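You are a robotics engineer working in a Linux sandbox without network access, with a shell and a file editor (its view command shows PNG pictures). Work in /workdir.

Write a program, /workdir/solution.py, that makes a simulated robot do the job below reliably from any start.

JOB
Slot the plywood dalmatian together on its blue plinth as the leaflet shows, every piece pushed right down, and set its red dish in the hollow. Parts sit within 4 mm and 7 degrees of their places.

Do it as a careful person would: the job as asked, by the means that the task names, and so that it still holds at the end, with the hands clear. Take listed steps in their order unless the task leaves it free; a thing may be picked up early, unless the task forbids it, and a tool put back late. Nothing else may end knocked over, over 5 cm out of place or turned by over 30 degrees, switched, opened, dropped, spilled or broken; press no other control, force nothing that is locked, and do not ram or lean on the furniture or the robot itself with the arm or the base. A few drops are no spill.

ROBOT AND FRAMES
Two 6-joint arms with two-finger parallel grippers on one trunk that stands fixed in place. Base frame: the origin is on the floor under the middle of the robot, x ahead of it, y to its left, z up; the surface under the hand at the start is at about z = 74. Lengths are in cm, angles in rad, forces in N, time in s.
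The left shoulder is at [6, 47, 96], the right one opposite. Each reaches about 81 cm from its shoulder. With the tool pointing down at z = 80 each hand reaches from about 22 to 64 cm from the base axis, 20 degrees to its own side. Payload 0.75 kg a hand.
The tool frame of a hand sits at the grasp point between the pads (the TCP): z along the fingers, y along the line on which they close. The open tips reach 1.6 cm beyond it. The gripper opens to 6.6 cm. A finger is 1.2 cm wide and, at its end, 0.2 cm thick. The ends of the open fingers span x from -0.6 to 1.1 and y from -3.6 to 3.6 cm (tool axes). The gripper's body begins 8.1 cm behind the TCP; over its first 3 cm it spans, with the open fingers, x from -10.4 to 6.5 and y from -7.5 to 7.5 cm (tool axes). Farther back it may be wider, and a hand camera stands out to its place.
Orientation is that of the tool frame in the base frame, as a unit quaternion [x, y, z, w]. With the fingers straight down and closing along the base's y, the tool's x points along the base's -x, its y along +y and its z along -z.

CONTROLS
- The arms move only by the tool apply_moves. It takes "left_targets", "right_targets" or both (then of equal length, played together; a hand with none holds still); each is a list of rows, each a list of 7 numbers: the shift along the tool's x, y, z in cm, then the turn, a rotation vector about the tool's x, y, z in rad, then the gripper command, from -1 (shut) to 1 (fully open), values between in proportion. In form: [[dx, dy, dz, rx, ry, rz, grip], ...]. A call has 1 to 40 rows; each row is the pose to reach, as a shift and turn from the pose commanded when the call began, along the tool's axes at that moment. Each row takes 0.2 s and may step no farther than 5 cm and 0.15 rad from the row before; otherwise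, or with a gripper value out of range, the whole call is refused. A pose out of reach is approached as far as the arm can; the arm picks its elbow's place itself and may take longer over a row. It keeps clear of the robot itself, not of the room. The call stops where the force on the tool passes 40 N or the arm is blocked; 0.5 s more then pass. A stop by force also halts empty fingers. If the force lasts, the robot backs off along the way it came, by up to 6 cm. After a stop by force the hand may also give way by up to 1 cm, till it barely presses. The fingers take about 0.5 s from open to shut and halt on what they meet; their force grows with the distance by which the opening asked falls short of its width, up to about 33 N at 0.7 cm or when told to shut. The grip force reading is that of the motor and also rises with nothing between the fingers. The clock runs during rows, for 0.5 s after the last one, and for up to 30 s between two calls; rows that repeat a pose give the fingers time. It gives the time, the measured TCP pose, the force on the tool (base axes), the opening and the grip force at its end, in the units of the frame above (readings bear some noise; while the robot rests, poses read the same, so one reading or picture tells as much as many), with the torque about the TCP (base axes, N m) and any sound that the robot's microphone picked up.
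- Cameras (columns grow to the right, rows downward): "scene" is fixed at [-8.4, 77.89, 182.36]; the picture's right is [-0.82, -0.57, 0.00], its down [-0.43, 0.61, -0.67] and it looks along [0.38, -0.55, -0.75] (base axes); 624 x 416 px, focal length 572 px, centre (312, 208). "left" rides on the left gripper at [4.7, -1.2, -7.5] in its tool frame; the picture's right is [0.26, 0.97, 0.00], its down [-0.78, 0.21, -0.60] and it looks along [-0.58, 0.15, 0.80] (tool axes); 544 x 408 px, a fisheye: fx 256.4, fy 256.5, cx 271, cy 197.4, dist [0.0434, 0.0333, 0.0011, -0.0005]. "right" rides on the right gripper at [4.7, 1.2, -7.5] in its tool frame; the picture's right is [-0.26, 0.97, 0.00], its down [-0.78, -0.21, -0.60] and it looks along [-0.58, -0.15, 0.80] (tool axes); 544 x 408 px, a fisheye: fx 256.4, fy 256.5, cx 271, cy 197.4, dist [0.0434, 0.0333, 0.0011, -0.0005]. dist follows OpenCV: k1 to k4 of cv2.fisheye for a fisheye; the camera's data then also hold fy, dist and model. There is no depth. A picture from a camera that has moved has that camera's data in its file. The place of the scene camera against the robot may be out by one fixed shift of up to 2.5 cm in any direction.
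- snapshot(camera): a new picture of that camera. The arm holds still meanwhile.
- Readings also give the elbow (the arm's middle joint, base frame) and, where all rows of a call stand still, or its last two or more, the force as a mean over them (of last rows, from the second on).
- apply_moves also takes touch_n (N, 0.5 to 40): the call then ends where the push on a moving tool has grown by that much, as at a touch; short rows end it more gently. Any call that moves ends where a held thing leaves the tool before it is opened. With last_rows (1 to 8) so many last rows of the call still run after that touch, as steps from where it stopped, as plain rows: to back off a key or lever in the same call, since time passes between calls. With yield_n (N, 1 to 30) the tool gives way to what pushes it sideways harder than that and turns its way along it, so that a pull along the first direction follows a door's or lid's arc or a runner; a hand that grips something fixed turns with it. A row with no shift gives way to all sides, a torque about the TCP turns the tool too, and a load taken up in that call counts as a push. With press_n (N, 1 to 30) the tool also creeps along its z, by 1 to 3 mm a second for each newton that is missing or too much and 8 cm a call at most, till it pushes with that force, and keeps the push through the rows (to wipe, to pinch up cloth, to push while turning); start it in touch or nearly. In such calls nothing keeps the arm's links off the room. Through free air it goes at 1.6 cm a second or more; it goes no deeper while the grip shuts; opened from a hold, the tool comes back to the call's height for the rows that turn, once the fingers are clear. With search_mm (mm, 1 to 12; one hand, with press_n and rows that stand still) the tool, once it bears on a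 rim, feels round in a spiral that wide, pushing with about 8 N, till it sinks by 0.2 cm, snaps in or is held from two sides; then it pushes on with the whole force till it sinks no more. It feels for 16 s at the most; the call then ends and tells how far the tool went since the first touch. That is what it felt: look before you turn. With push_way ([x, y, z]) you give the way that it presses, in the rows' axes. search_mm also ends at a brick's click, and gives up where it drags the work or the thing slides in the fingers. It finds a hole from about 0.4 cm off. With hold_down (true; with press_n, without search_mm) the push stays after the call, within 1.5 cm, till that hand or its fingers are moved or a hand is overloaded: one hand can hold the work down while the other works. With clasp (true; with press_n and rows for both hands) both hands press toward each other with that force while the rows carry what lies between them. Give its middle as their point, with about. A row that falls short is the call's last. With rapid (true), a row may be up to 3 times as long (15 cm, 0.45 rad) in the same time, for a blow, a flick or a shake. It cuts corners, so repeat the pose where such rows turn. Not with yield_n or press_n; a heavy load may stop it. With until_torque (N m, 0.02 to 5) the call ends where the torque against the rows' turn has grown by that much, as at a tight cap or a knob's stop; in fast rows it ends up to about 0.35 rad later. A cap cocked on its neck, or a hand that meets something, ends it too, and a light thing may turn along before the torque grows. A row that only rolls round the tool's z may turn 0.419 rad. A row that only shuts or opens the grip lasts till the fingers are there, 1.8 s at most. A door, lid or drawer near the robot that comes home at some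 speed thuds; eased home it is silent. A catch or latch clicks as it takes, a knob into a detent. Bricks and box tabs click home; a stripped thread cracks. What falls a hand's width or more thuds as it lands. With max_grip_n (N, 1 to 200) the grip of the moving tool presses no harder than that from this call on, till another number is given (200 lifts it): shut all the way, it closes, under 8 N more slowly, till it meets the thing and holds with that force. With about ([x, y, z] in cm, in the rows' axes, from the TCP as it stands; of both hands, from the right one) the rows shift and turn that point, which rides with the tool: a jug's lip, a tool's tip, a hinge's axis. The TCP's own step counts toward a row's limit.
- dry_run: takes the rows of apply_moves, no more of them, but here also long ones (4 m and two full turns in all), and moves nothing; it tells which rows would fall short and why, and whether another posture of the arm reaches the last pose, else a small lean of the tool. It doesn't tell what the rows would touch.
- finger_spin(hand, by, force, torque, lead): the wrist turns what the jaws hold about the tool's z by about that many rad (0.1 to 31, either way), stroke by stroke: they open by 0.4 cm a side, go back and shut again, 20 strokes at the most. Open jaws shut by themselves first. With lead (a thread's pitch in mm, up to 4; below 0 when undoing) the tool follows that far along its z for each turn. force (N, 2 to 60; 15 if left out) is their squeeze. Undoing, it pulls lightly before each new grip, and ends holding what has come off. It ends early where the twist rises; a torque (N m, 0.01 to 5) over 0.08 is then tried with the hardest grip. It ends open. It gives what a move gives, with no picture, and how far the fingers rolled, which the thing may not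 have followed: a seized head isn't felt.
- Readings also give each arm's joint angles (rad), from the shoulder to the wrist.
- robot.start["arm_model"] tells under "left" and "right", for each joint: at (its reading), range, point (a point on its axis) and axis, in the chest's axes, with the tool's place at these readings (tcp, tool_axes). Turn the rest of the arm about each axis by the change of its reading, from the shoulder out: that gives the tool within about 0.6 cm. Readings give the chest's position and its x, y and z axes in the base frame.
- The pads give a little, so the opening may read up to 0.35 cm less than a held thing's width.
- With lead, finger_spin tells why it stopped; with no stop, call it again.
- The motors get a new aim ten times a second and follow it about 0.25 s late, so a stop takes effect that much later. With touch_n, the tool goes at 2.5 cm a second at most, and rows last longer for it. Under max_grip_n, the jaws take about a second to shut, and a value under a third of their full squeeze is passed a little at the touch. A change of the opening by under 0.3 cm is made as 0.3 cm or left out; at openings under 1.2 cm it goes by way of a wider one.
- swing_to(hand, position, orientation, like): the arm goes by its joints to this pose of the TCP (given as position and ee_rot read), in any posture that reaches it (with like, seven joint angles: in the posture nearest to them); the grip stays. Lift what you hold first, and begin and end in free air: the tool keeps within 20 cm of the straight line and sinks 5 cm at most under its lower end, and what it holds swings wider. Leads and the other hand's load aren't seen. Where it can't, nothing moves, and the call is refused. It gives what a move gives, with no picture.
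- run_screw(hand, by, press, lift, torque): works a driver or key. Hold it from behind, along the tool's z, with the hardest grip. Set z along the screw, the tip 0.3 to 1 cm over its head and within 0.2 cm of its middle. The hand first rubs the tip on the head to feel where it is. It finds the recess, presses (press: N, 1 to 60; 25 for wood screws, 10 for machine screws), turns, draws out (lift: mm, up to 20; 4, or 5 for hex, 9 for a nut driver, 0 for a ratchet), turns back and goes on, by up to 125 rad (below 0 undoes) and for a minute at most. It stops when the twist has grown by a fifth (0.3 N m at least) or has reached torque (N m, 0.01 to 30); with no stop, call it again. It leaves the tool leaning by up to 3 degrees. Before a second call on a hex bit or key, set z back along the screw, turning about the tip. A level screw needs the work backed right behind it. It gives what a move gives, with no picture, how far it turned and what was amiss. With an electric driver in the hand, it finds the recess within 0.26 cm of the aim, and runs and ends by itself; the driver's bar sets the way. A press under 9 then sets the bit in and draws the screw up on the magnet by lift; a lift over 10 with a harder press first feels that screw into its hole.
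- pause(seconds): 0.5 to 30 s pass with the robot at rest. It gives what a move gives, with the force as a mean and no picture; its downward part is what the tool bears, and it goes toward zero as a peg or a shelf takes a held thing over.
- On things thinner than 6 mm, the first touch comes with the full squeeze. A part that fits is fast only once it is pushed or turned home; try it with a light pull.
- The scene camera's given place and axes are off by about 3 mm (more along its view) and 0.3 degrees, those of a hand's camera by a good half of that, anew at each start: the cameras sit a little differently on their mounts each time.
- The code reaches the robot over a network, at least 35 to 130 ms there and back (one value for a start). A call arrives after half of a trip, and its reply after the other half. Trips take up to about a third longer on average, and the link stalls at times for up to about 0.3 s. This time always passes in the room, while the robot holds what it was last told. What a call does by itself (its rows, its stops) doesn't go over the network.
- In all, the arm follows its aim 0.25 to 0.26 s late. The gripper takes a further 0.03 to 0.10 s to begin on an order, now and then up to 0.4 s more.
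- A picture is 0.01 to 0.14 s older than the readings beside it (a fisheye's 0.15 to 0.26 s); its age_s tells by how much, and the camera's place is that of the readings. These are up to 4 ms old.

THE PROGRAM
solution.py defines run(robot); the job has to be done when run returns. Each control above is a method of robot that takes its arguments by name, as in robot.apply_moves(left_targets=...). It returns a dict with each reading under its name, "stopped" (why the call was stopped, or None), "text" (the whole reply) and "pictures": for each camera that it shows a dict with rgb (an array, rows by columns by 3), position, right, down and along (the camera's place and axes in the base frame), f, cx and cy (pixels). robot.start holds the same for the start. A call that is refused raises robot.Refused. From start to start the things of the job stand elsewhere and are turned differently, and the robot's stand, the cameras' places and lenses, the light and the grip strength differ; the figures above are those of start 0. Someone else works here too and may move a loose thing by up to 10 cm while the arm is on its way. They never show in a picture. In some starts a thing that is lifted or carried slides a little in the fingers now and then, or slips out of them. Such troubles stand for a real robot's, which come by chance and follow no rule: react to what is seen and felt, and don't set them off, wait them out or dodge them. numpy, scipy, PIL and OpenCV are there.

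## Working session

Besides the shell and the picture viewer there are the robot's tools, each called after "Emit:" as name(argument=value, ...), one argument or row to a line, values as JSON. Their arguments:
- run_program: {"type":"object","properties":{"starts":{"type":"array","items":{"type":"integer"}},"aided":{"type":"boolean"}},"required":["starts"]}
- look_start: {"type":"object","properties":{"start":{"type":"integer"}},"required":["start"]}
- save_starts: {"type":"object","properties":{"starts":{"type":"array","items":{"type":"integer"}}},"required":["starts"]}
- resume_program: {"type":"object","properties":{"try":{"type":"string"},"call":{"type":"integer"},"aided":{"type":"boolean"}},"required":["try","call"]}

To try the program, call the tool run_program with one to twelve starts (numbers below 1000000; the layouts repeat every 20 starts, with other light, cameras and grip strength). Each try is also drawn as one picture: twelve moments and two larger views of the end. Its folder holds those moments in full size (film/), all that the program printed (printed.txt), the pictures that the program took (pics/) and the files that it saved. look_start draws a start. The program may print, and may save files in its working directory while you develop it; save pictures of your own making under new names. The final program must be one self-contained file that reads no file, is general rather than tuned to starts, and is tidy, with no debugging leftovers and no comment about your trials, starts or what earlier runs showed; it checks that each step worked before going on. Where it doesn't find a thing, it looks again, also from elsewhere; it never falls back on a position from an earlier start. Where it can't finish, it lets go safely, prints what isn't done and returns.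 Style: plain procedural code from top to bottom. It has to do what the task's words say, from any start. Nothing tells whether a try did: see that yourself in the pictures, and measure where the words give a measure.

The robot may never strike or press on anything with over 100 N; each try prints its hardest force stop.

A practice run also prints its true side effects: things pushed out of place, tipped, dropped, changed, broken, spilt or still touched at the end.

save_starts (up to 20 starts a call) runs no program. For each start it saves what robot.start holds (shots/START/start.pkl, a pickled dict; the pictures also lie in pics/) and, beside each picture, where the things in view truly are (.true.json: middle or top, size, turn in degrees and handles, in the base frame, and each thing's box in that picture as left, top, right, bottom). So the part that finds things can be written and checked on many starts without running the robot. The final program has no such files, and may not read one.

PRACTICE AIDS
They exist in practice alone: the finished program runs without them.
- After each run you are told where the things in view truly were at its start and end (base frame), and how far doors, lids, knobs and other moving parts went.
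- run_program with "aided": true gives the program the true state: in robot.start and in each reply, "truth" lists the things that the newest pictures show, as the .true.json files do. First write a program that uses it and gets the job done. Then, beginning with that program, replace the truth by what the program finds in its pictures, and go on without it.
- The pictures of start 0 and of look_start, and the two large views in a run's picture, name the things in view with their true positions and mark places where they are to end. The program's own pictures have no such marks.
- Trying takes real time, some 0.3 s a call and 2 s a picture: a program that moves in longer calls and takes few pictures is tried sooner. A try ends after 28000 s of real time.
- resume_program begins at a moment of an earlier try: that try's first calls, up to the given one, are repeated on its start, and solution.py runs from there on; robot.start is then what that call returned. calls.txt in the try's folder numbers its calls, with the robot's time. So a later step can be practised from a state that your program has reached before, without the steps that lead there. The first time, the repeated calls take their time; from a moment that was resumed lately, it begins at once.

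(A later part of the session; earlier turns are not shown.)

```bash
cd /workdir; cat dev/p2_arm.py dev/p3_parts.py dev/p4_motion.py
```

```text
# ---------------------------------------------------------------- arm kinematics

SHOULDER = {'left': np.array([6.0, 47.0, 96.0]), 'right': np.array([6.0, -47.0, 96.0])}
SENSE = {'left': -1.0, 'right': 1.0}
UPPER_ARM = np.array([5.95, 0.0, 30.0])
UPPER_LENGTH = np.linalg.norm(UPPER_ARM)
FOREARM = 30.0
HAND = 19.98
GREATEST_LEAN = 1.37
DOWN = np.diag([-1.0, 1.0, -1.0])
HAND_BALLS = np.array([(4.8, 0, -8, 1.2)] + [(x, side * y, z, radius) for side in (1, -1) for x, y, z, radius in [
    (0, 3.9, -1.7, 1.3), (0, 3.4, -4.7, 2.7), (0, 4.2, -8.5, 3.3), (-7.9, 2.6, -10.2, 2.2)]])


def chain(hand, q):
    """The tool's pose at these six joint angles, with each joint's point and axis."""
    R, p = np.eye(3), SHOULDER[hand]
    points, axes = [], []
    for angle, axis, link in zip(q, 'zyyzyz', [0, UPPER_ARM, (0, 0, FOREARM), 0, 0, (0, 0, HAND)]):
        way = np.array([0.0, 1.0, 0.0]) if axis == 'y' else np.array([0.0, 0.0, SENSE[hand]])
        points.append(p)
        axes.append(R @ way)
        R = R @ Rot.from_rotvec(way * angle).as_matrix()
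        p = p + R @ (np.zeros(3) + link)
    return pose(p, R), np.array(points), np.array(axes)


def wrist_of(hand, T):
    """The wrist's place from the shoulder, for one pose of the tool or many."""
    return T[..., :3, 3] - HAND * T[..., :3, 2] - SHOULDER[hand]


def spare_stretch(hand, T):
    """How much farther the wrist could go, with the upper arm leaning no more than it may."""
    x, y, z = np.moveaxis(wrist_of(hand, T), -1, 0)
    out = np.hypot(x, y)
    lean = np.minimum(np.arctan2(out, z), GREATEST_LEAN)
    return FOREARM - np.hypot(out - UPPER_LENGTH * np.sin(lean), z - UPPER_LENGTH * np.cos(lean))


def off_body(T):
    """The hand's distance from the robot's platform and from the feet of its arms."""
    x, y, z = np.moveaxis(T[..., :3, :] @ np.c_[HAND_BALLS[:, :3], np.ones(len(HAND_BALLS))].T, -2, 0)
    platform = np.maximum(x - 17.8, 0) ** 2 + np.maximum(z - 82.6, 0) ** 2
    feet = np.maximum(np.hypot(x - 6, np.abs(y) - 47) - 9.5, 0) ** 2 + np.maximum(z - 104, 0) ** 2
    return (np.sqrt(np.minimum(platform, feet)) - HAND_BALLS[:, 3]).min(-1)


def spare_room(hand, T):
    return np.minimum(spare_stretch(hand, T), 4 * (off_body(T) - 1.2))


def joints_for(hand, T):
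    """Joint angles with the elbow up; a pose too far off gives those of the straight arm."""
    x, y, z = np.moveaxis(wrist_of(hand, T), -1, 0)
    offset = np.arctan2(UPPER_ARM[0], UPPER_ARM[2])
    cosine = (x * x + y * y + z * z - UPPER_LENGTH ** 2 - FOREARM ** 2) / (2 * UPPER_LENGTH * FOREARM)
    bend, swing = np.arccos(np.clip(cosine, -1, 1)), np.arctan2(y, x)
    lift = np.arctan2(np.hypot(x, y), z) - np.arctan2(FOREARM * np.sin(bend), UPPER_LENGTH + FOREARM * np.cos(bend))
    a, b, c = np.moveaxis(T[..., :3, :3], (-2, -1), (0, 1))
    a, b = np.cos(swing) * a + np.sin(swing) * b, np.cos(swing) * b - np.sin(swing) * a
    a, c = np.cos(lift + bend) * a - np.sin(lift + bend) * c, np.cos(lift + bend) * c + np.sin(lift + bend) * a
    s = SENSE[hand]
    return np.stack([s * swing, lift - offset, bend + offset, s * np.arctan2(b[2], a[2]),
                     np.arccos(np.clip(c[2], -1, 1)), s * np.arctan2(c[1], -c[0])], -1)


def leaning(position, bearing, tilt):
    """A tool pose that points down, with the camera toward the bearing and the wrist tilted that way (degrees)."""
    return pose(position, turn('z', bearing - 180) @ turn('y', -tilt) @ DOWN)


def bearing_of(way):
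    return np.degrees(np.arctan2(way[1], way[0]))


# ---------------------------------------------------------------- the kit

def pairs(text):
    return [tuple(float(x) for x in pair.split(',')) for pair in text.split()]


def mirrored(text):
    """A symmetric outline from its right half."""
    half = pairs(text)
    return half + [(-u, v) for u, v in reversed(half) if u > 0]


def slot(u, mouth, floor):
    """A chamfered slot in an outline that runs anticlockwise."""
    s = np.sign(floor - mouth)
    return [(u - 0.36 * s, mouth), (u - 0.215 * s, mouth + 0.28 * s), (u - 0.215 * s, floor),
            (u + 0.215 * s, floor), (u + 0.215 * s, mouth + 0.28 * s), (u + 0.36 * s, mouth)]


def spots(text, colour='spot'):
    """Ellipses, each given by its middle, its two radii and the angle of the first."""
    return [(circle(0, 0, 1) * (a, b) @ turn('z', angle)[:2, :2].T + (u, v), colour)
            for u, v, a, b, angle in pairs(text)]


def plywood(outline, face='white', marks=()):
    return make_shape(outline, 0.4, face, 'cut', marks)


def dish_shape():
    """A round slab with the rim drawn on it, over a slightly wider foot."""
    top = make_shape(circle(0, 0, 2.15, 32), 2.4, 'dish rim', 'dish', [(circle(0, 0, 1.85, 32), 'dish')], faces=1)
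    foot = make_shape(circle(0, 0, 2.28, 32), 0.8, 'dish', 'dish', faces=1)
    return dict(top, feet=[(foot, -0.8)], points=np.r_[top['points'], foot['points'] - (0, 0, 1.6)],
                ways=np.r_[top['ways'], foot['ways']])


SHAPES = {
    'front legs': plywood(mirrored(
        '.95,6.75 1.12,6.65 1.2,6.45 1.2,2.25 .96,1.97 .9,1.83 .9,1.15 1.25,1.15 1.25,.31 1.45,0 2.44,0 2.65,.31 '
        '2.65,1.15 3,1.15 3,1.75 2.86,2.04 2.6,2.28 2.6,7.5 2.7,8 2.7,9.62 2.64,10 2.37,10.5 1.96,10.81 1.41,10.95 '
        '.36,10.95 .215,10.67 .215,9.15'),
        marks=spots('1.9,3.57,.28,.34,166 -1.89,5.15,.33,.39,12 1.69,7.75,.33,.39,122 -1.5,9.13,.42,.49,105')),
    'hind legs': plywood(mirrored(
        '.41,6.75 .61,6.56 .77,5.94 1.06,5.38 1.34,5.09 1.7,4.78 1.7,2.3 1.4,2.01 1.3,1.85 1.3,1.15 1.7,1.15 1.7,.31 '
        '1.9,0 2.9,0 3.1,.31 3.1,1.15 3.5,1.15 3.5,1.74 3.42,1.97 3.28,2.11 2.9,2.3 2.9,5.63 3.06,6.07 3.22,6.73 '
        '3.29,7.57 3.23,8.38 3.02,9.14 2.71,9.73 2.21,10.19 2.09,10.47 1.95,10.66 1.66,10.87 1.31,10.95 .36,10.95 '
        '.215,10.67 .215,9.15'),
        marks=spots('-2.29,3.75,.29,.34,101 2,6.75,.42,.49,9 -2,8.13,.5,.59,170 1.4,9.54,.33,.39,51')),
    'backbone': plywood(
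        pairs('-11,6.4 -10.62,2.37 -9.45,0') + slot(-6, 0, 2) + slot(7.2, 0, 2) + pairs('10.8,0 10.98,2.85 10.78,3')
        + slot(9.4, 3, 1.6) + pairs('7.87,3 7.6,3.9 7.4,4')
        + [p for u in (5, 2.8, 0.6, -1.6, -3.8) for p in slot(u, 4, 2)] + pairs('-5.8,4 -6.54,6.2 -6.7,6.4')
        + slot(-8.4, 6.4, 5),
        marks=spots('-.54,1,.41,.49,63 3.86,1,.41,.49,175 8.35,1.22,.33,.38,129 -4.92,1.2,.41,.49,131 '
                    '-9.21,2,.5,.59,42 1.66,2.6,.33,.39,29 -2.73,2.8,.33,.39,99 6.06,2.82,.33,.39,138 '
                    '-7.42,4.4,.41,.49,97')),
    'large rib': plywood(mirrored(
        '.215,3 .215,.28 .36,0 1.19,0 1.63,.07 2.05,.24 2.35,.46 2.69,.9 2.86,1.35 2.9,1.66 2.9,4.2 2.86,4.63 '
        '2.68,5.14 2.4,5.49 2.05,5.77 1.61,5.95 1.21,6'),
        marks=spots('-1.49,1.61,.33,.39,106 1.8,2.41,.5,.59,144 -.2,4,.25,.29,45 -1.7,4.2,.55,.64,58 1.2,5,.38,.44,7')),
    'small rib': plywood(mirrored(
        '.215,1.8 .215,.28 .36,0 1.2,.02 1.56,.15 1.74,.29 1.99,.62 2.1,1 2.1,3.3 2.04,3.68 1.81,4.06 1.46,4.31 '
        '1.15,4.4'),
        marks=spots('-1.2,1.41,.37,.44,175 1.09,3.01,.46,.54,164 -.8,3.6,.25,.29,89')),
    'collar': plywood(mirrored(
        '.215,1.2 .215,.28 .36,0 1.2,0 1.78,.17 2,.4 2.17,.72 2.3,1.2 2.3,3.93 2.15,4.49 1.98,4.75 1.71,4.96 1.3,5.1 '
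        '.36,5.1 .215,4.82 .215,3.9'), 'red', spots('1.4,2.58,.3,.3,0 -1.4,2.58,.3,.3,0', 'stud')),
    'rump': plywood(mirrored(
        '.215,1.8 .215,.28 .36,0 1.72,0 2.19,.16 2.46,.42 2.59,.74 2.59,2.47 2.47,2.94 1.56,5.08 1.34,5.33 1.07,5.46 '
        '.73,5.5 .36,5.5 .215,5.22 .215,4.4'),
        marks=spots('1.59,1.02,.29,.34,99 -1.4,2.01,.5,.59,128 1.19,3.21,.33,.39,6')),
    'tail': plywood(
        pairs('-1.55,.15 -1.43,0') + slot(-0.47, 0, 1.25)
        + pairs('.95,0 1.09,.1 1.09,2 1.33,2.73 1.48,3.27 1.55,3.98 1.54,4.44 1.39,5.19 1.17,5.69 .77,6.38 .45,6.6 '
                '.24,6.59 .06,6.48 .02,6.27 .33,5.73 .52,5.25 .59,4.68 .5,3.98 .39,3.6 .15,3.1 -.31,2.5 -.63,2.2 '
                '-.93,2.01 -1.49,1.96 -1.55,1.78'),
        marks=spots('.63,3,.34,.4,73 1.04,4.58,.26,.3,166 .45,6.15,.42,.42,0')),
    'head': plywood(
        pairs('-3.83,4.43 -3.9,4.06 -3.89,3.27 -3.77,2.92 -3.51,2.66 -3.28,2.56 -2.9,2.53 -.95,2.53 -.62,2.32 -.49,2 '
              '-.49,0') + slot(1.92, 0, 1.4)
        + pairs('3.52,0 3.52,3.11 3.59,3.41 3.79,3.77 3.9,4.48 3.78,5.11 3.42,5.74 2.88,6.21 2.18,6.52')
        + slot(1.53, 6.58, 5) + pairs('.5,6.51 -.2,6.2 -.66,5.83 -1.12,5.14 -1.31,4.94 -1.51,4.85')
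        + slot(-2.27, 4.84, 4.34) + pairs('-3.21,4.84 -3.46,4.78 -3.69,4.62'),
        marks=spots('1.01,1.64,.42,.5,20 -.88,3.34,.21,.25,120 2.92,3.63,.42,.5,97 -3.6,4.26,.45,.5,153 .03,5.03,.32,.32,0')),
    'bone': plywood(mirrored(
        '.215,1.4 .215,1 .36,.75 1.6,.75 1.65,.3 1.9,.06 2.25,0 2.6,.1 2.9,.4 3,.78 2.9,1.15 2.7,1.45 2.9,1.75 3,2.12 '
        '2.9,2.5 2.6,2.8 2.25,2.9 1.9,2.84 1.65,2.6 1.6,2.15'), 'tan'),
    'ears': plywood(mirrored(
        '.215,1.95 .215,1.07 .36,.8 1.26,.8 1.4,.67 1.68,.26 2,.02 2.6,0 2.79,.11 3,.43 3.13,.87 3.19,1.43 3.13,2.11 '
        '2.98,2.77 2.65,3.49 2.35,3.85 2.06,4.06 1.7,4.1 1.43,4.04 1.14,4.1'), 'black'),
    'dish': dish_shape(),
    'plinth': make_shape(
        rectangle(0, 0, 30, 13), 2.8, 'blue', 'blue side',
        [(rectangle(u, side * v, 0.68, 1.68), 'blue slot') for u, v in ((-6.4, 1.95), (6.8, 2.4)) for side in (1, -1)]
        + [(circle(-11.17, -3.29, 2.35, 32), 'hollow')], 0.3),
    'rack': make_shape(rectangle(0, 0, 24, 21), 2.4, 'wood', 'wood side', step=0.3)}

UPRIGHT = turn('x', 90)

# Each rack's pieces, with their places (u, v) on it.
RACKS = {
    'left rack': {'hind legs': (-7.2, 8.25), 'front legs': (1.0, 8.25), 'rump': (8.2, 8.25),
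                  'large rib a': (-7.15, 0.75), 'small rib a': (0.85, 0.75), 'large rib b': (8.1, 0.75),
                  'ears': (-7.2, -6.75), 'large rib c': (1.05, -6.75), 'small rib b': (8.2, -6.75)},
    'right rack': {'backbone': (0.0, 8.25), 'head': (-6.2, 0.75), 'tail': (2.2, 0.75), 'collar': (8.45, 0.75),
                   'bone': (-6.25, -6.75), 'dish': (5.0, -5.8)}}


def kind_of(name):
    return name[:-2] if 'rib' in name else name.split()[-1] if 'rack' in name else name


def racked(rack, name):
    """A piece's pose on its rack."""
    u, v = RACKS[rack][name]
    return pose((u, v, 1.2)) if name == 'dish' else pose((u, v, 0), UPRIGHT)


# The leaflet's steps. For each piece: its place (u, z) on the plinth and the pieces that it slots into.
STEPS = {
    'dish': (-11.17, 2.0, ()),
    'front legs': (-6.4, 0.25, ()),
    'hind legs': (6.8, 0.25, ()),
    'backbone': (-0.4, 7.4, ('front legs', 'hind legs')),
    'large rib a': (-4.2, 6.4, ('backbone',)),
    'large rib b': (-2.0, 6.4, ('backbone',)),
    'large rib c': (0.2, 6.4, ('backbone',)),
    'small rib a': (2.4, 7.6, ('backbone',)),
    'small rib b': (4.6, 7.6, ('backbone',)),
    'collar': (-8.8, 11.2, ('backbone',)),
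    'rump': (9.0, 7.2, ('backbone',)),
    'tail': (9.47, 10.35, ('rump',)),
    'head': (-10.72, 13.7, ('collar',)),
    'bone': (-12.99, 16.64, ('head',)),
    'ears': (-9.19, 16.75, ('head',))}

# For each kind of piece: the points (u, v) that have to meet their slots, and the heights above its place at
# which it can catch on a rim: first where the two slots' mouths meet, then where a mouth meets a slot's floor.
JOINTS = {
    'dish': ([(2, 0), (0, 2), (-2, 0), (0, -2)], [0.6]), 'front legs': ([(-1.95, 0), (1.95, 0)], [1.15]),
    'hind legs': ([(-2.4, 0), (2.4, 0)], [1.15]), 'backbone': ([(-6, 2), (7.2, 2)], [3.8, 2.0]),
    'large rib': ([(0, 3)], [5.0, 3.0, 2.0]), 'small rib': ([(0, 1.8)], [3.8, 2.0]),
    'collar': ([(0, 1.2)], [2.6, 1.4]), 'rump': ([(0, 1.8)], [3.2, 1.8]), 'tail': ([(-0.47, 1.25)], [2.35, 1.25]),
    'head': ([(1.92, 1.4)], [2.6, 1.4]), 'bone': ([(0, 1.4)], [1.15, 0.65]), 'ears': ([(0, 1.95)], [2.73, 1.58])}
LENGTHWISE = ('backbone', 'tail', 'head')
HOLLOW_V = -3.29

# Where the fingertips go on each kind of piece: (u, v, the way along u that the wrist leans).
GRIPS = {
    'front legs': [(0.3, 7.8, 1)], 'hind legs': [(0.3, 7.8, 1)], 'large rib': [(1.45, 4.05, 1)],
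    'small rib': [(1.35, 2.6, 1)], 'collar': [(1.1, 2.7, 1)], 'rump': [(1.0, 3.1, 1)], 'ears': [(1.5, 2.1, 1)],
    'bone': [(2.0, 1.75, 1)], 'head': [(1.5, 3.7, -1), (2.1, 3.7, 1)], 'tail': [(1.2, 3.3, -1), (0.5, 3.3, 1)],
    'backbone': [(0.2, 1.9, -1), (-2.0, 1.9, -1), (-6.9, 4.0, -1), (-1.2, 1.9, 1), (3.2, 1.9, 1), (5.5, 1.9, 1)]}
FINGERTIP = np.array([0.45, 0.0, 1.65])


def seated(name, way=1):
    """A piece's pose on the plinth; a piece that stands across the dog may face either way."""
    u, z = STEPS[name][:2]
    if name == 'dish':
        return pose((u, HOLLOW_V, z), turn('z', way))
    return pose((u, 0, z), UPRIGHT if name in LENGTHWISE else turn('z', 90 * way) @ UPRIGHT)


def joint_points(name):
    return np.array([(u, v, 0) for u, v in JOINTS[kind_of(name)][0]])


def joint_frame(name):
    return pose(joint_points(name).mean(0))


def hand_for(name):
    return 'left' if name in RACKS['left rack'] else 'right'


# ---------------------------------------------------------------- moving the soft arms

FULL_OPENING = 6.6
FRICTION_LAG = np.array([5, 12, 5, 3, 3, 5]) * 1e-3
LEAST_MOVE = np.array([1.5, 2, 2, 3, 3, 3]) * 1e-3
JOINT_NOISE = np.array([2, 2.5, 5, 3, 4, 3]) * 1e-3
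STIFFNESS = np.array([63, 200, 200, 40, 70, 20]) * 100


def note_readings(reply):
    for hand in HANDS:
        arm = ARMS[hand]
        arm['read'] = pose(reply[hand + '_position'], Rot.from_quat(reply[hand + '_ee_rot']).as_matrix())
        arm['q'] = joints_for(hand, arm['read'])
        arm['opening'], arm['force'] = reply[hand + '_gripper_width'], reply[hand + '_force']


def start_arms(start):
    """Each joint rests off its command by a sag, and by a lag against the way it moved: 'trail' learns both."""
    for hand in HANDS:
        ARMS[hand] = {'grip': FULL_OPENING, 'trail': np.c_[np.zeros(6), FRICTION_LAG], 'residue': np.eye(4),
                      'trail doubt': np.tile(np.diag([8e-3, 2e-3]) ** 2, (6, 1, 1)), 'way': np.zeros(6),
                      'midplane': 0.0}
    note_readings(start)
    for arm in ARMS.values():
        arm['command'] = arm['q'].copy()


def learn_trail(arm, moved, travel):
    arm['trail doubt'] += np.diag([1.2e-2, 2e-3]) ** 2 * min(travel, 0.5) + np.diag([8e-4, 2e-4]) ** 2
    for j in np.nonzero(moved)[0]:
        h, P = np.array([1, -arm['way'][j]]), arm['trail doubt'][j]
        gain = P @ h / (h @ P @ h + JOINT_NOISE[j] ** 2)
        arm['trail'][j] += gain * (arm['q'][j] - arm['command'][j] - h @ arm['trail'][j])
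        P -= np.outer(gain, h @ P)
    arm['trail'][:, 1] = np.clip(arm['trail'][:, 1], 0.6 * FRICTION_LAG, 1.7 * FRICTION_LAG)


def forget_command(arm):
    """After a move that the robot ended in its own way, the command lies somewhere near the readings."""
    arm['command'], arm['trail'][:, 0] = arm['q'].copy(), 0
    arm['trail doubt'][:, 0, 0] += 12e-3 ** 2


def send(robot, hand, commands, **options):
    """Plays these joint commands, split into rows that are short enough. Tells whether they ran to their end."""
    arm = ARMS[hand]
    rows = [arm['command']]
    for q in commands:
        d = gap(chain(hand, rows[-1])[0], chain(hand, q)[0])
        n = int(max(np.linalg.norm(d[:3]) / 4, np.linalg.norm(d[3:]) / 0.12)) + 1
        rows += list(np.linspace(rows[-1], q, n + 1)[1:])
    grip = float(np.clip(2 * arm['grip'] / FULL_OPENING - 1, -1, 1))
    for first in range(1, len(rows), 40):
        base = chain(hand, arm['command'])[0]
        targets = [gap(base, chain(hand, q)[0]).tolist() + [grip] for q in rows[first:first + 40]]
        reply = robot.apply_moves(**{hand + '_targets': targets}, **options)
        note_readings(reply)
        arm['command'] = rows[first:first + 40][-1]
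        if reply['stopped'] or 'as far as' in reply['text']:
            forget_command(arm)
            return False
    return True


def follow(robot, hand, path, free=True, **options):
    """Moves the joints through these readings, leading each joint by its sag and lag."""
    arm = ARMS[hand]
    sag, lag = arm['trail'].T
    begin = last = arm['q']
    commands, slid = [arm['command']], np.zeros(6)
    for q in path:
        moves = np.abs(q - last) > LEAST_MOVE
        way = np.where(moves, np.sign(q - last), arm['way'])
        lead = np.where(moves, way * lag - sag, commands[-1] - last)
        if (way != arm['way']).any():
            commands.append(np.where(way != arm['way'], last + lead, commands[-1]))
        slid = np.where(way == arm['way'], slid, 0) + moves * np.abs(q - last)
        last, arm['way'] = np.where(moves, q, last), way
        commands.append(np.where(moves, q + lead, commands[-1]))
    arrived = send(robot, hand, commands[1:] + commands[-1:], **options)
    if arrived and free:
        slid = np.minimum(slid, np.abs(arm['q'] - begin) + 0.02 * (len(path) > 1))
        learn_trail(arm, slid > 3e-3, np.abs(arm['q'] - begin)[:3].sum())
    return arrived


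def shove(robot, hand, path):
    """Moves the joints through these readings against a load, adding what level force the fingertips need."""
    arm, force = ARMS[hand], np.zeros(2)
    sag, lag = arm['trail'].T
    for q in path + path[-1:] * 2:
        T, points, axes = chain(hand, q)
        lever = np.cross(axes, apply(T, FINGERTIP) - points)[:, :2]
        give = lever / STIFFNESS[:, None]
        arm['way'] = np.where(np.abs(q - arm['q']) > LEAST_MOVE, np.sign(q - arm['q']), arm['way'])
        command = q + arm['way'] * lag - sag + give @ force
        if not send(robot, hand, list(np.linspace(arm['command'], command, 4)[1:]) + [command]):
            return
        miss = apply(T, FINGERTIP) - apply(arm['read'], FINGERTIP)
        force += 0.8 * np.linalg.solve(lever.T @ give + 0.06 * np.eye(2), miss[:2])
        DEBUG('   shove', miss, force, FORCE(hand))
        stuck = max(np.linalg.norm(force), np.linalg.norm(arm['force'])) > 24 or abs(miss[2]) > 1.1
        if stuck or (q is path[-1] and np.linalg.norm(miss[:2]) < 0.3):
            return


def set_grip(robot, hand, opening, **options):
    ARMS[hand]['grip'] = opening
    send(robot, hand, [ARMS[hand]['command']], **options)
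```

```bash
cd /workdir; cat dev/p5_world.py dev/p6_plan.py
```

```text
# ---------------------------------------------------------------- where things are

# One Kalman filter holds each arm's joint and tool offsets and each board's x, y and yaw.
BLOCK = {'left': np.arange(0, 12), 'right': np.arange(12, 24), 'plinth': np.arange(24, 27),
         'left rack': np.arange(27, 30), 'right rack': np.arange(30, 33)}
BOARDS = ('plinth', 'left rack', 'right rack')
ARM_SIGMA = np.r_[0.02, 0.025, 0.035, 0.05, 0.05, 0.04, spread(0.4, 0.6)]
BODY_SWAY = np.r_[0.15, 0.04, 0.02, np.radians([0.3, 0.1, 0.2])]
MODEL_NOISE = spread(0.07, 0.15)


def start_world():
    WORLD.update(x=np.zeros(33), P=np.diag(np.r_[ARM_SIGMA, ARM_SIGMA, np.ones(9)] ** 2), known=set(),
                 front=0.0, back=np.inf, hand=None)
    PLAN.clear()
    PIECES.update({name: {'on': rack, 'pose': racked(rack, name), 'done': False, 'amiss': False, 'allowed': 0.6,
                          'tries': 0} for rack in RACKS for name in RACKS[rack]})
    for hand in HANDS:
        q = joints_for(hand, leaning((40, -15 * SENSE[hand], 85), 180, 0))
        update_world(lambda x: (true_tool(hand, q, x) - chain(hand, q)[0])[:3, 3], BLOCK[hand], np.eye(3) * 0.7 ** 2)


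def true_tool(hand, q, x=None):
    offsets = (WORLD['x'] if x is None else x)[BLOCK[hand]]
    return chain(hand, q + offsets[:6])[0] @ nudge(offsets[6:])


def tool_now(hand):
    """The tool's true pose, including what the last picture showed beyond the model."""
    return true_tool(hand, ARMS[hand]['q']) @ ARMS[hand]['residue']


def joints_to(hand, T):
    """The joint readings at which the tool truly has this pose."""
    offsets = WORLD['x'][BLOCK[hand]]
    return joints_for(hand, T @ inv(nudge(offsets[6:]) @ ARMS[hand]['residue'])) - offsets[:6]


def flat_pose(board, place):
    """The pose of a board that lies on the table at this place (x, y, yaw), or at these places."""
    x, y, yaw = np.moveaxis(place, -1, 0)
    T = np.zeros(x.shape + (4, 4)) + pose((0, 0, TABLE_Z + SHAPES[kind_of(board)]['high'][2]))
    T[..., 0, 3], T[..., 1, 3] = x, y
    T[..., 0, 0], T[..., 1, 1], T[..., 1, 0], T[..., 0, 1] = np.cos(yaw), np.cos(yaw), np.sin(yaw), -np.sin(yaw)
    return T


def board_pose(board, x=None):
    return flat_pose(board, (WORLD['x'] if x is None else x)[BLOCK[board]])


def pose_of(name):
    if name in BOARDS:
        return board_pose(name)
    on = PIECES[name]['on']
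    return (tool_now(on) if on in HANDS else board_pose(on) if on in BOARDS else np.eye(4)) @ PIECES[name]['pose']


def pieces_on(holder):
    return [name for name, piece in PIECES.items() if piece['on'] == holder]


def things(boards=BOARDS, hands=()):
    """The names of these boards and of the pieces on them and in these hands."""
    return ([name for board in boards if board in WORLD['known'] for name in [board] + pieces_on(board)]
            + [name for hand in hands for name in pieces_on(hand)])


def bodies_of(names):
    return [(SHAPES[kind_of(name)], pose_of(name)) for name in names]


def slopes(function, x, columns):
    J = np.zeros((len(function(x)), len(x)))
    J[:, columns] = np.array([function(x + 1e-5 * np.eye(len(x))[k]) - function(x) for k in columns]).T / 1e-5
    return J


def update_world(error, columns, noise):
    """An iterated Kalman update toward error(x) = 0."""
    prior, P = WORLD['x'], WORLD['P']
    x = prior
    for _ in range(3):
        J = slopes(error, x, columns)
        S = J @ P @ J.T + noise
        news = -error(x) - J @ (prior - x)
        gain = P @ J.T @ np.linalg.inv(S)
        x, before = prior + gain @ news, x
        if np.abs(x - before).max() < 2e-3:
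            break
    WORLD.update(x=x, P=P - gain @ S @ gain.T)


def loosen(board, cm, degrees, at=None):
    """Adds doubt to a board's pose, and sets it if it is given."""
    k = BLOCK[board]
    WORLD['P'][k, k] += np.array([cm, cm, np.radians(degrees)]) ** 2
    if at is not None:
        WORLD['x'][k] = at


def take_view(robot, hand):
    arm = ARMS[hand]
    picture = robot.snapshot(camera=hand)['pictures'][hand]
    if 'mount' not in arm:
        arm['mount'] = inv(arm['read']) @ camera_pose(picture)
    return dict(make_view(picture, arm['mount'], arm['opening']), hand=hand, q=arm['q'])


def camera_now(hand):
    return tool_now(hand) @ ARMS[hand]['mount']


def share_found(result, members, least=25):
    return result['hits'][members].sum() / max(result['count'][members].sum(), least)


def register(view, board, slack=None, camera=None):
    """Fits a board with its pieces to a view and learns from it. Gives the fit, or None if they aren't there.

    slack: for some pieces, how far each may be off its pose on the board. One piece may be missing altogether.
    """
    hand, names = view['hand'], things(hands=[view['hand']])
    wanted = [names.index(name) for name in things([board])]
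    columns = np.r_[BLOCK[hand], BLOCK[board]]

    def tool_on_board(x):
        return inv(board_pose(board, x)) @ true_tool(hand, view['q'], x)

    expected = tool_on_board(WORLD['x'])
    J = slopes(lambda x: gap(expected, tool_on_board(x)), WORLD['x'], columns)
    sigma = 1.5 * np.sqrt(np.diag(J @ WORLD['P'] @ J.T)) + spread(0.2, 0.6)
    dog = [names.index(name) for name in pieces_on(board) if board == 'plinth' and STEPS[name][2]]
    loose = [(board_pose(board) @ pose((0, 0, 9)), dog, BODY_SWAY)] if dog else []
    loose += [(pose_of(name) @ joint_frame(name), [names.index(name)], play) for name, play in (slack or {}).items()]
    fits = []
    for search, wider in [(False, 1)] * int(camera is not None or sigma[:3].max() < 0.5) + [(True, 1), (True, 1.6)]:
        result = fit(view, camera_now(hand) if camera is None else camera, sigma * wider, bodies_of(names), wanted,
                     loose, search)
        fits.append((2 * result['hits'].sum() - result['count'].sum() - 15 * wider, result))
        if share_found(result, wanted) > 0.7:
            break
    result = max(fits, key=lambda item: item[0])[1]
    worst = max(wanted[1:], key=lambda k: result['count'][k] - 2 * result['hits'][k], default=None)
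    if max(share_found(result, wanted, 50), share_found(result, [k for k in wanted if k != worst], 100)) < 0.58:
        return None
    seen = inv(board_pose(board)) @ result['camera'] @ inv(ARMS[hand]['mount'])
    result.update(names=names, board=board_pose(board))
    update_world(lambda x: gap(seen, tool_on_board(x)), columns, result['doubt'][:6, :6] + np.diag(MODEL_NOISE ** 2))
    ARMS[hand]['residue'] = inv(tool_on_board(WORLD['x'])) @ seen
    return result


# ---------------------------------------------------------------- finding the boards

MAP_X, MAP_Y = np.arange(5, 90, 0.5), np.arange(-70, 70, 0.5)


def colour_masks(rgb):
    """Blue, wood, mat and red pixels, after taking out the colour cast that the mat shows."""
    log = np.log(cv2.GaussianBlur(rgb.astype(np.float32), (0, 0), 1.2) + 8)
    warm, cool = log[..., 0] - log[..., 1], log[..., 2] - log[..., 1]
    mat = (warm < -0.17) & (cool < 0.08)
    if mat.sum() > 3000:
        warm = warm - np.clip(np.median(warm[mat]) + 0.4, -0.1, 0.1)
        cool = cool - np.clip(np.median(cool[mat]) + 0.15, -0.1, 0.1)
    return {'plinth': (cool - warm > 0.4) & (cool > 0.13), 'rack': (warm > 0.1) & (warm < 0.6) & (cool < -0.22),
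            'mat': (warm < -0.2) & (cool < 0.05), 'dish': warm > 0.7}


def map_points(z):
    return np.stack(np.meshgrid(MAP_X, MAP_Y, z, indexing='ij'), -1)[:, :, 0]


def from_above(view, camera, image, z):
    """An image of the view laid on the level z; not a number where the view doesn't show it."""
    pixels = to_pixels(view['picture'], apply(inv(camera), map_points(z)))
    return np.where(read_at(view['free'].astype(np.float32), pixels) > 0.9,
                    read_at(image.astype(np.float32), pixels), np.nan)


def likely_places(view, board):
    """Poses (x, y, yaw) of the board at the patch of its colour and size, each way round."""
    kind = kind_of(board)
    masks = colour_masks(view['picture']['rgb'])
    other = masks['mat'] | masks['rack' if kind == 'plinth' else 'plinth']
    evidence = from_above(view, camera_now(view['hand']), masks[kind] * 1.2 - other * 0.8 - 0.2, TABLE_Z + 2)
    evidence = np.nan_to_num(evidence).astype(np.float32)
    if kind == 'rack':
        evidence[:, MAP_Y * SENSE[board.split()[0]] > 12] = 0
    half = SHAPES[kind]['high'][:2]
    offsets = np.stack(np.mgrid[-42:43, -42:43], -1) * 0.5
    best = (0.35 * 16 * half.prod(), None)
    for yaw in np.arange(0, 180, 3):
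        beyond = (np.abs(offsets @ turn('z', yaw)[:2, :2]) - half).max(-1)
        score = (cv2.filter2D(evidence, -1, (beyond < 0).astype(np.float32))
                 - cv2.filter2D(np.maximum(evidence, 0), -1, ((beyond > 0.8) & (beyond < 3)).astype(np.float32)))
        i, j = np.unravel_index(score.argmax(), score.shape)
        best = max(best, (score[i, j], (MAP_X[i], MAP_Y[j], yaw)), key=lambda item: item[0])
    if best[1] is None:
        return []
    x, y, yaw = best[1]
    return [np.array([x, y, np.radians(yaw + extra)]) for extra in np.arange(0, 360, 180 if kind == 'plinth' else 90)]


def detect(view, board):
    """Looks for a board anywhere in the view. Tells whether it was found beyond doubt."""
    camera, tries = camera_now(view['hand']), []
    for place in likely_places(view, board):
        T = flat_pose(board, place)
        pixels = to_pixels(view['picture'], apply(inv(camera) @ T, OUTER_POINTS[kind_of(board)]))
        if read_at(view['free'].astype(np.float32), pixels[None]).mean() < 0.8:
            return False
        bodies = [(SHAPES[kind_of(board)], T)]
        bodies += [(SHAPES[kind_of(name)], T @ PIECES[name]['pose']) for name in pieces_on(board)]
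        result = fit(dict(view, pivot=inv(camera) @ T), camera, spread(1.2, 3.5), bodies, range(len(bodies)))
        as_before = board in WORLD['known'] and np.cos(place[2] - WORLD['x'][BLOCK[board]][2]) > 0.75
        tries.append((2 * result['hits'].sum() - result['count'].sum() + 25 * as_before, place, result))
    tries.sort(key=lambda item: -item[0])
    if not tries:
        return False
    score, place, result = tries[0]
    if score < max(50, tries[1][0] + 20) or np.trace(result['doubt'][:3, :3]) > 0.7 ** 2:
        return False
    before = WORLD['x'].copy(), WORLD['P'].copy(), set(WORLD['known'])
    loosen(board, 5, 12, place)
    WORLD['known'].add(board)
    if register(view, board, camera=result['camera']) is None:
        WORLD['x'], WORLD['P'], WORLD['known'] = before
        return False
    return True


def spot_dish(view):
    """Looks for the dish, level or leaning, at each red patch of the view and keeps how it stands.

    Tells whether it was found.
    """
    camera, best = camera_now(view['hand']), (0.55, None)
    others = bodies_of([name for name in things() if name != 'dish'])
    red = colour_masks(view['picture']['rgb'])['dish'] & view['free']
    sizes, middles = cv2.connectedComponentsWithStats(red.astype(np.uint8))[2:]
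    rays = to_rays(view['picture'], middles[1:][sizes[1:, cv2.CC_STAT_AREA] > 200]) @ camera[:3, :3].T
    guesses = [(1.2, 0, 0), (3.8, 0, 0)] + [(z, way, 25) for z in (2.2, 4.5) for way in range(0, 360, 60)]
    for height, way, lean in guesses:
        for ray in rays[rays[:, 2] < -0.3]:
            T = pose(camera[:3, 3] + ray * (TABLE_Z + height - camera[2, 3]) / ray[2], turn('z', way) @ turn('y', lean))
            if best[0] > 0.75 or T[0, 3] > WORLD['back']:
                continue
            for cm, degrees in ((0.6, 5 + lean / 4), (0.3, 2 + lean / 6)):
                result = fit(view, camera, np.zeros(6), [(SHAPES['dish'], T)] + others, [0],
                             [(T, [0], spread(cm, (degrees, degrees, 0)))])
                T = result['bodies'][0][1]
            if share_found(result, [0], 40) > 0.4: DEBUG('   dish?', view, height, way, lean, share_found(result, [0], 40), result, T[:3, 3], T[:2, 2])
            best = max(best, (share_found(result, [0], 40) - lean / 500, T), key=lambda item: item[0])
    if best[1] is not None:
        PIECES['dish'].update(on='table', pose=best[1])
    return best[1] is not None


def find_table_ends(views):
    """The table's front edge and the leaflet's foot are where the mat between the racks begins and ends."""
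    middle = np.mean([board_pose(rack)[:2, 3] for rack in RACKS], 0)
    lane = np.abs(MAP_Y - middle[1]) < 12
    points = map_points(TABLE_Z)[:, lane]
    seen, mat = np.zeros((2, len(MAP_X)))
    for view in views:
        camera = true_tool(view['hand'], view['q']) @ ARMS[view['hand']]['mount']
        laid = from_above(view, camera, colour_masks(view['picture']['rgb'])['mat'], TABLE_Z)[:, lane]
        hidden = cast(camera[:3, 3], unit(points - camera[:3, 3]).reshape(-1, 3), bodies_of(things()))[2] >= 0
        laid[hidden.reshape(laid.shape)] = np.nan
        seen, mat = seen + np.isfinite(laid).sum(1), mat + np.nansum(laid, 1)
    score = np.r_[0, np.cumsum(2 * mat / (seen + 5) - 0.9 * seen / (seen + 5) - 0.1)]
    k = np.searchsorted(MAP_X, middle[0])
    WORLD['front'], WORLD['back'] = MAP_X[score[:k].argmin()], MAP_X[k + score[k:].argmax() - 1]


# ---------------------------------------------------------------- reach and room

JOINT_RANGE = np.array([(-3, 3), (-1.7, 1.7), (0, 2.8), (-2.8, 2.8), (0.25, 2.1), (-2.9, 2.9)])
HAND_BOXES = [((2.8, -3.5, -11), (7.0, 3.5, -6.8)), ((-10.4, -7.5, -11.1), (6.5, 7.5, -8.1)),
              ((-5, -5, -25), (5, 5, -11))]
FINGER_BOXES = [((-0.25, -0.55, 0.9), (1.05, 0.55, 1.7)), ((-0.7, -1, -0.3), (1.35, 1, 0.9)),
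                ((-1.3, -1.55, -1.7), (1.7, 1.55, -0.3)), ((-1.8, -2.1, -3.2), (2.1, 2.1, -1.7)),
                ((-2.8, -3.6, -8.1), (2.8, 3.6, -3.2))]
FOREARM_RADIUS = 4.5
OUT_OF_REACH = 300
CORNERS = np.array([(x, y, z) for x in (0, 1) for y in (0, 1) for z in (0, 1)])


def raised(T, cm):
    return pose((0, 0, cm)) @ T


def spare_reach(hand, T):
    """How much farther the arm could stretch at this pose, or these poses; negative if a joint can't do it."""
    q = joints_to(hand, T)
    spare = spare_room(hand, T @ inv(nudge(WORLD['x'][BLOCK[hand]][6:])))
    return np.where(((q > JOINT_RANGE[:, 0]) & (q < JOINT_RANGE[:, 1])).all(-1), spare, np.minimum(spare, 0) - 5)


def outer_points(kind):
    shape = SHAPES[kind]
    if kind in ('plinth', 'rack'):
        u, v = np.meshgrid(*np.linspace(shape['low'], shape['high'], 16).T[:2])
        return np.c_[u.ravel(), v.ravel(), np.full(u.size, shape['high'][2])]
    line = along_outline(shape['outline'], 0.8)[0]
    return np.c_[line, np.full(len(line), 1.2 if kind == 'dish' else 0)]


OUTER_POINTS = {kind: outer_points(kind) for kind in SHAPES}


def cloud_of(placed):
    """Points on these (name, pose) pairs."""
    return np.concatenate([apply(T, OUTER_POINTS[kind_of(name)]) for name, T in placed] + [[(0, 0, -999)]])


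def cloud_now():
    return cloud_of([(name, pose_of(name)) for name in things()])


def finger_boxes(opening):
    return [(np.add(low, (0, -opening / 2, 0)), np.add(high, (0, opening / 2, 0))) for low, high in FINGER_BOXES]


def distance(T, boxes, cloud):
    """The least distance from these boxes, given in the frame T, to the points."""
    low, high = np.array(boxes, float).transpose(1, 0, 2)
    points = apply(inv(T), cloud)[:, None]
    beyond = np.maximum(low - points, points - high)
    return (np.linalg.norm(np.maximum(beyond, 0), axis=2) + np.minimum(beyond.max(2), 0)).min()


def off_leaflet(points):
    return 0.9 * (WORLD['back'] - points[..., 0]) + 0.43 * (points[..., 2] - TABLE_Z)


def room(T, boxes, cloud):
    """The least distance from these boxes, given in the frame T, to the points, the table and the leaflet."""
    corners = apply(T, np.concatenate([low + CORNERS * np.subtract(high, low) for low, high in boxes]))
    return min(distance(T, boxes, cloud), corners[:, 2].min() - TABLE_Z, off_leaflet(corners).min())


def arm_room(hand, T, cloud, boxes=()):
    """The room round the forearm, the hand's body and these further boxes, were the tool at T."""
    elbow, wrist = chain(hand, joints_for(hand, T))[1][2:4]
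    along = np.clip((cloud - elbow) @ (wrist - elbow) / FOREARM ** 2, 0, 1)
    forearm = np.linalg.norm(cloud - elbow - along[:, None] * (wrist - elbow), axis=1).min() - FOREARM_RADIUS
    return min(forearm, room(T, HAND_BOXES + list(boxes), cloud))


def room_now(hand, T, cloud):
    """The room round the arm and what it holds, were the tool at T."""
    least = arm_room(hand, T, cloud, finger_boxes(max(ARMS[hand]['opening'], ARMS[hand]['grip'])))
    for name in pieces_on(hand):
        shape = SHAPES[kind_of(name)]
        least = min(least, room(T @ PIECES[name]['pose'], [(shape['low'], shape['high'])], cloud))
    return least


def shadowed(cloud):
    """The points and others straight below them: what a hand that comes from above has to keep clear of."""
    return np.concatenate([cloud - (0, 0, depth) for depth in np.arange(0, 22, 2)])


def within_reach(hand, T):
    """The pose, drawn level toward the shoulder as far as the arm needs."""
    T = T.copy()
    for _ in range(60):
        if spare_stretch(hand, T) > 0.7:
            break
        T[:2, 3] -= 0.5 * unit(wrist_of(hand, T)[:2])
    return T


def leaned_in(hand, T):
    """The pose, leaned about the fingertips toward the shoulder by the few degrees that the arm may need."""
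    tip = pose(apply(T, FINGERTIP))
    for _ in range(6):
        if min(spare_reach(hand, T), spare_reach(hand, raised(T, 4))) > 0.8:
            break
        axis = np.cross(unit(wrist_of(hand, T) * (1, 1, 0)), (0, 0, 1))
        T = tip @ nudge(np.r_[0, 0, 0, np.radians(axis)]) @ inv(tip) @ T
    return T


def clear_above(hand, T, cm):
    """The lowest pose, at least this far above T, that the arm reaches with room round the hand."""
    cloud = cloud_now()
    for height in cm + np.arange(12):
        above = within_reach(hand, raised(T, height))
        if arm_room(hand, above, cloud, finger_boxes(ARMS[hand]['grip'])) > -0.3:
            break
    return above


def straight(hand, A, B, step=2.0):
    """Joint readings along the straight line from one true pose of the tool to another."""
    d = gap(A, B)
    n = int(max(np.linalg.norm(d[:3]) / step, np.linalg.norm(d[3:]) / 0.1)) + 1
    return [joints_to(hand, A @ nudge(d * k / n)) for k in range(1, n + 1)]


def go(robot, hand, T, step=2.0, **options):
    return follow(robot, hand, straight(hand, tool_now(hand), T, step), **options)


def travel(robot, hand, goal):
    """Goes up, across and down to the goal, as low as keeps the hand and its load clear of things."""
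    start, cloud = tool_now(hand), cloud_now()
    ends = [(T[:2, 3], room_now(hand, T, cloud)) for T in (start, goal)]
    best = (np.inf, None)
    for rise in (0, 2, 4, 7, 10, 14, 18):
        A, B = (within_reach(hand, raised(T, max(start[2, 3], goal[2, 3]) + rise - T[2, 3])) for T in (start, goal))
        a, b = joints_to(hand, A), joints_to(hand, B)
        n = int(max(np.abs(b - a)[:3].max() / 0.06, np.abs(b - a).max() / 0.11)) + 1
        path = straight(hand, start, A) + list(np.linspace(a, b, n + 1)[1:]) + straight(hand, B, goal)
        path, lack = list(np.minimum(path, JOINT_RANGE[:, 1])), 0
        for q in path + list(np.add(path[1:], path[:-1]) / 2):
            T = true_tool(hand, q)
            wanted = min([2.5] + [there - 0.3 + 0.6 * np.linalg.norm(T[:2, 3] - at) for at, there in ends])
            lack += max(wanted - room_now(hand, T, cloud), 0) ** 2
        best = min(best, (lack + rise / 50, path), key=lambda item: item[0])
        if lack < 0.05:
            break
    if best[0] > 1: DEBUG('TIGHT', hand, best[0], [round(float(e[1]), 1) for e in ends], len(LOG))
    arrived = follow(robot, hand, best[1])
    if arrived and np.linalg.norm(gap(goal, tool_now(hand))[:3]) > 1.2:
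        go(robot, hand, goal)
    return np.linalg.norm(gap(goal, tool_now(hand))[:3]) < 1.5


def glide(robot, hand, T, points, hop=0.0, **options):
    """A short slow move that brings these points of the tool where they are with the tool at T.

    A slight turn is left as it is. With a hop the tool comes from that far above, so that its joints go on
    without turning back when it is lowered next.
    """
    now, pivot = tool_now(hand), pose(np.mean(points, 0))
    d = gap(now @ pivot, T @ pivot)
    allowed = 0.015 / np.ptp(points, axis=0).max(initial=2)
    d[3:] *= np.clip(1 - allowed / max(np.linalg.norm(d[3:]), 1e-9), 0, 1)
    T = now @ pivot @ nudge(d) @ inv(pivot)
    path = straight(hand, now, raised(T, hop), 0.6 if hop else 0.25)
    return follow(robot, hand, path + (straight(hand, raised(T, hop), T, 0.25) if hop else []), **options)


def settle(robot, hand, T, points, tolerance, tries=4, **options):
    """Corrects until these points of the tool are within the tolerance of where they are with the tool at T."""
    for attempt in range(tries):
        miss = apply(T, points) - apply(tool_now(hand), points)
        if np.abs(miss * (1, 1, 0.4)).max() < tolerance * (1 + attempt / tries):
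            return
        glide(robot, hand, T, points, **options)


# ---------------------------------------------------------------- choosing grips

def grips_for(name):
    """Poses of the tool in the piece's own axes, each with its tilt."""
    if name == 'dish':
        tools = [(leaning((0, 0, 0.35), bearing, tilt), tilt) for bearing in range(0, 360, 20) for tilt in (10, 20, 30)]
    else:
        grips = GRIPS[kind_of(name)]
        grips = grips if name in LENGTHWISE else grips + [(-u, v, -way) for u, v, way in grips]
        tools = [(pose(rotation=UPRIGHT.T) @ leaning((u, 0, v), 90 - 90 * way, tilt), tilt)
                 for u, v, way in grips for tilt in range(5, 55, 5)]
    return [(T @ pose(-FINGERTIP), tilt) for T, tilt in tools]


def lift_clear(name, grip):
    """How far above its grip the hand has to be for the fingertips to clear the piece."""
    top = 1.2 if name == 'dish' else SHAPES[kind_of(name)]['high'][1]
    tip = apply(grip, FINGERTIP)[2 if name == 'dish' else 1]
    return top - tip + 1.0


def ways_to_place(name):
    """The grips that suit both the rack and the dog so far, each with the piece's seat on the plinth."""
    hand, order = hand_for(name), list(STEPS)
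    earlier = order[:order.index(name)]
    on_rack = cloud_of([(other, pose_of(other)) for other in things([hand + ' rack']) if other not in earlier + [name]])
    on_dog = cloud_of([(other, seated(other)) for other in earlier] + [('plinth', np.eye(4))])
    boxes = HAND_BOXES + FINGER_BOXES[3:]
    ways = []
    for grip, tilt in grips_for(name):
        T = pose_of(name) @ grip
        reach = min(spare_reach(hand, T), spare_reach(hand, raised(T, lift_clear(name, grip))))
        free = min(room(T, boxes, on_rack), distance(T, HAND_BOXES, cloud_of([(name, pose_of(name))])))
        if PIECES[name]['on'] == 'table':
            free = min(free, room(T, finger_boxes(FULL_OPENING), shadowed(cloud_now())) + 0.5, 5 - 20 * abs(T[2, 1]))
        for way in range(0, 360, 20) if name == 'dish' else (1,) if name in LENGTHWISE else (1, -1):
            seat = seated(name, way)
            if free > 0.5 and reach > -1.5 and distance(seat @ grip, boxes, on_dog) > 0.5:
                ways.append({'grip': grip, 'seat': seat, 'tilt': tilt, 'reach': max(reach, 1 + reach / 3)})
    return ways


def strain(name, way, plinth, spare=spare_reach):
    """How hard a way of placing the piece is for the arm, with the plinth at this pose or these poses."""
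    reach = way['reach']
    for height in (0, JOINTS[kind_of(name)][1][0] + 1.2):
        reach = np.minimum(reach, spare(hand_for(name), plinth @ raised(way['seat'] @ way['grip'], height)))
    return (12 * np.exp(-np.maximum(reach, 0) / 2) + (OUT_OF_REACH - 20 * np.minimum(reach, 0)) * (reach < 0.5)
            + abs(way['tilt'] - 25) / 10 + 0.4 * max(15 - way['tilt'], 0) + 0.1 * abs(way['grip'][0, 3]))


def best_way(name):
    """The grip and seat that the arm reaches with most ease and room, or None."""
    hand, plinth, best = hand_for(name), board_pose('plinth'), (OUT_OF_REACH, None)
    racks, dog = (cloud_of([(other, pose_of(other)) for other in things(boards) if other != name])
                  for boards in (RACKS, ['plinth']))
    for cost, way in sorted(((strain(name, way, plinth), way) for way in ways_to_place(name)), key=lambda item: item[0]):
        if cost > best[0]:
            break
        free = min(arm_room(hand, plinth @ way['seat'] @ way['grip'], racks),
                   arm_room(hand, pose_of(name) @ way['grip'], shadowed(dog)))
        if free > 0.3:
            best = min(best, (cost + 4 * max(2.5 - free, 0), way), key=lambda item: item[0])
    return best[1]
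```

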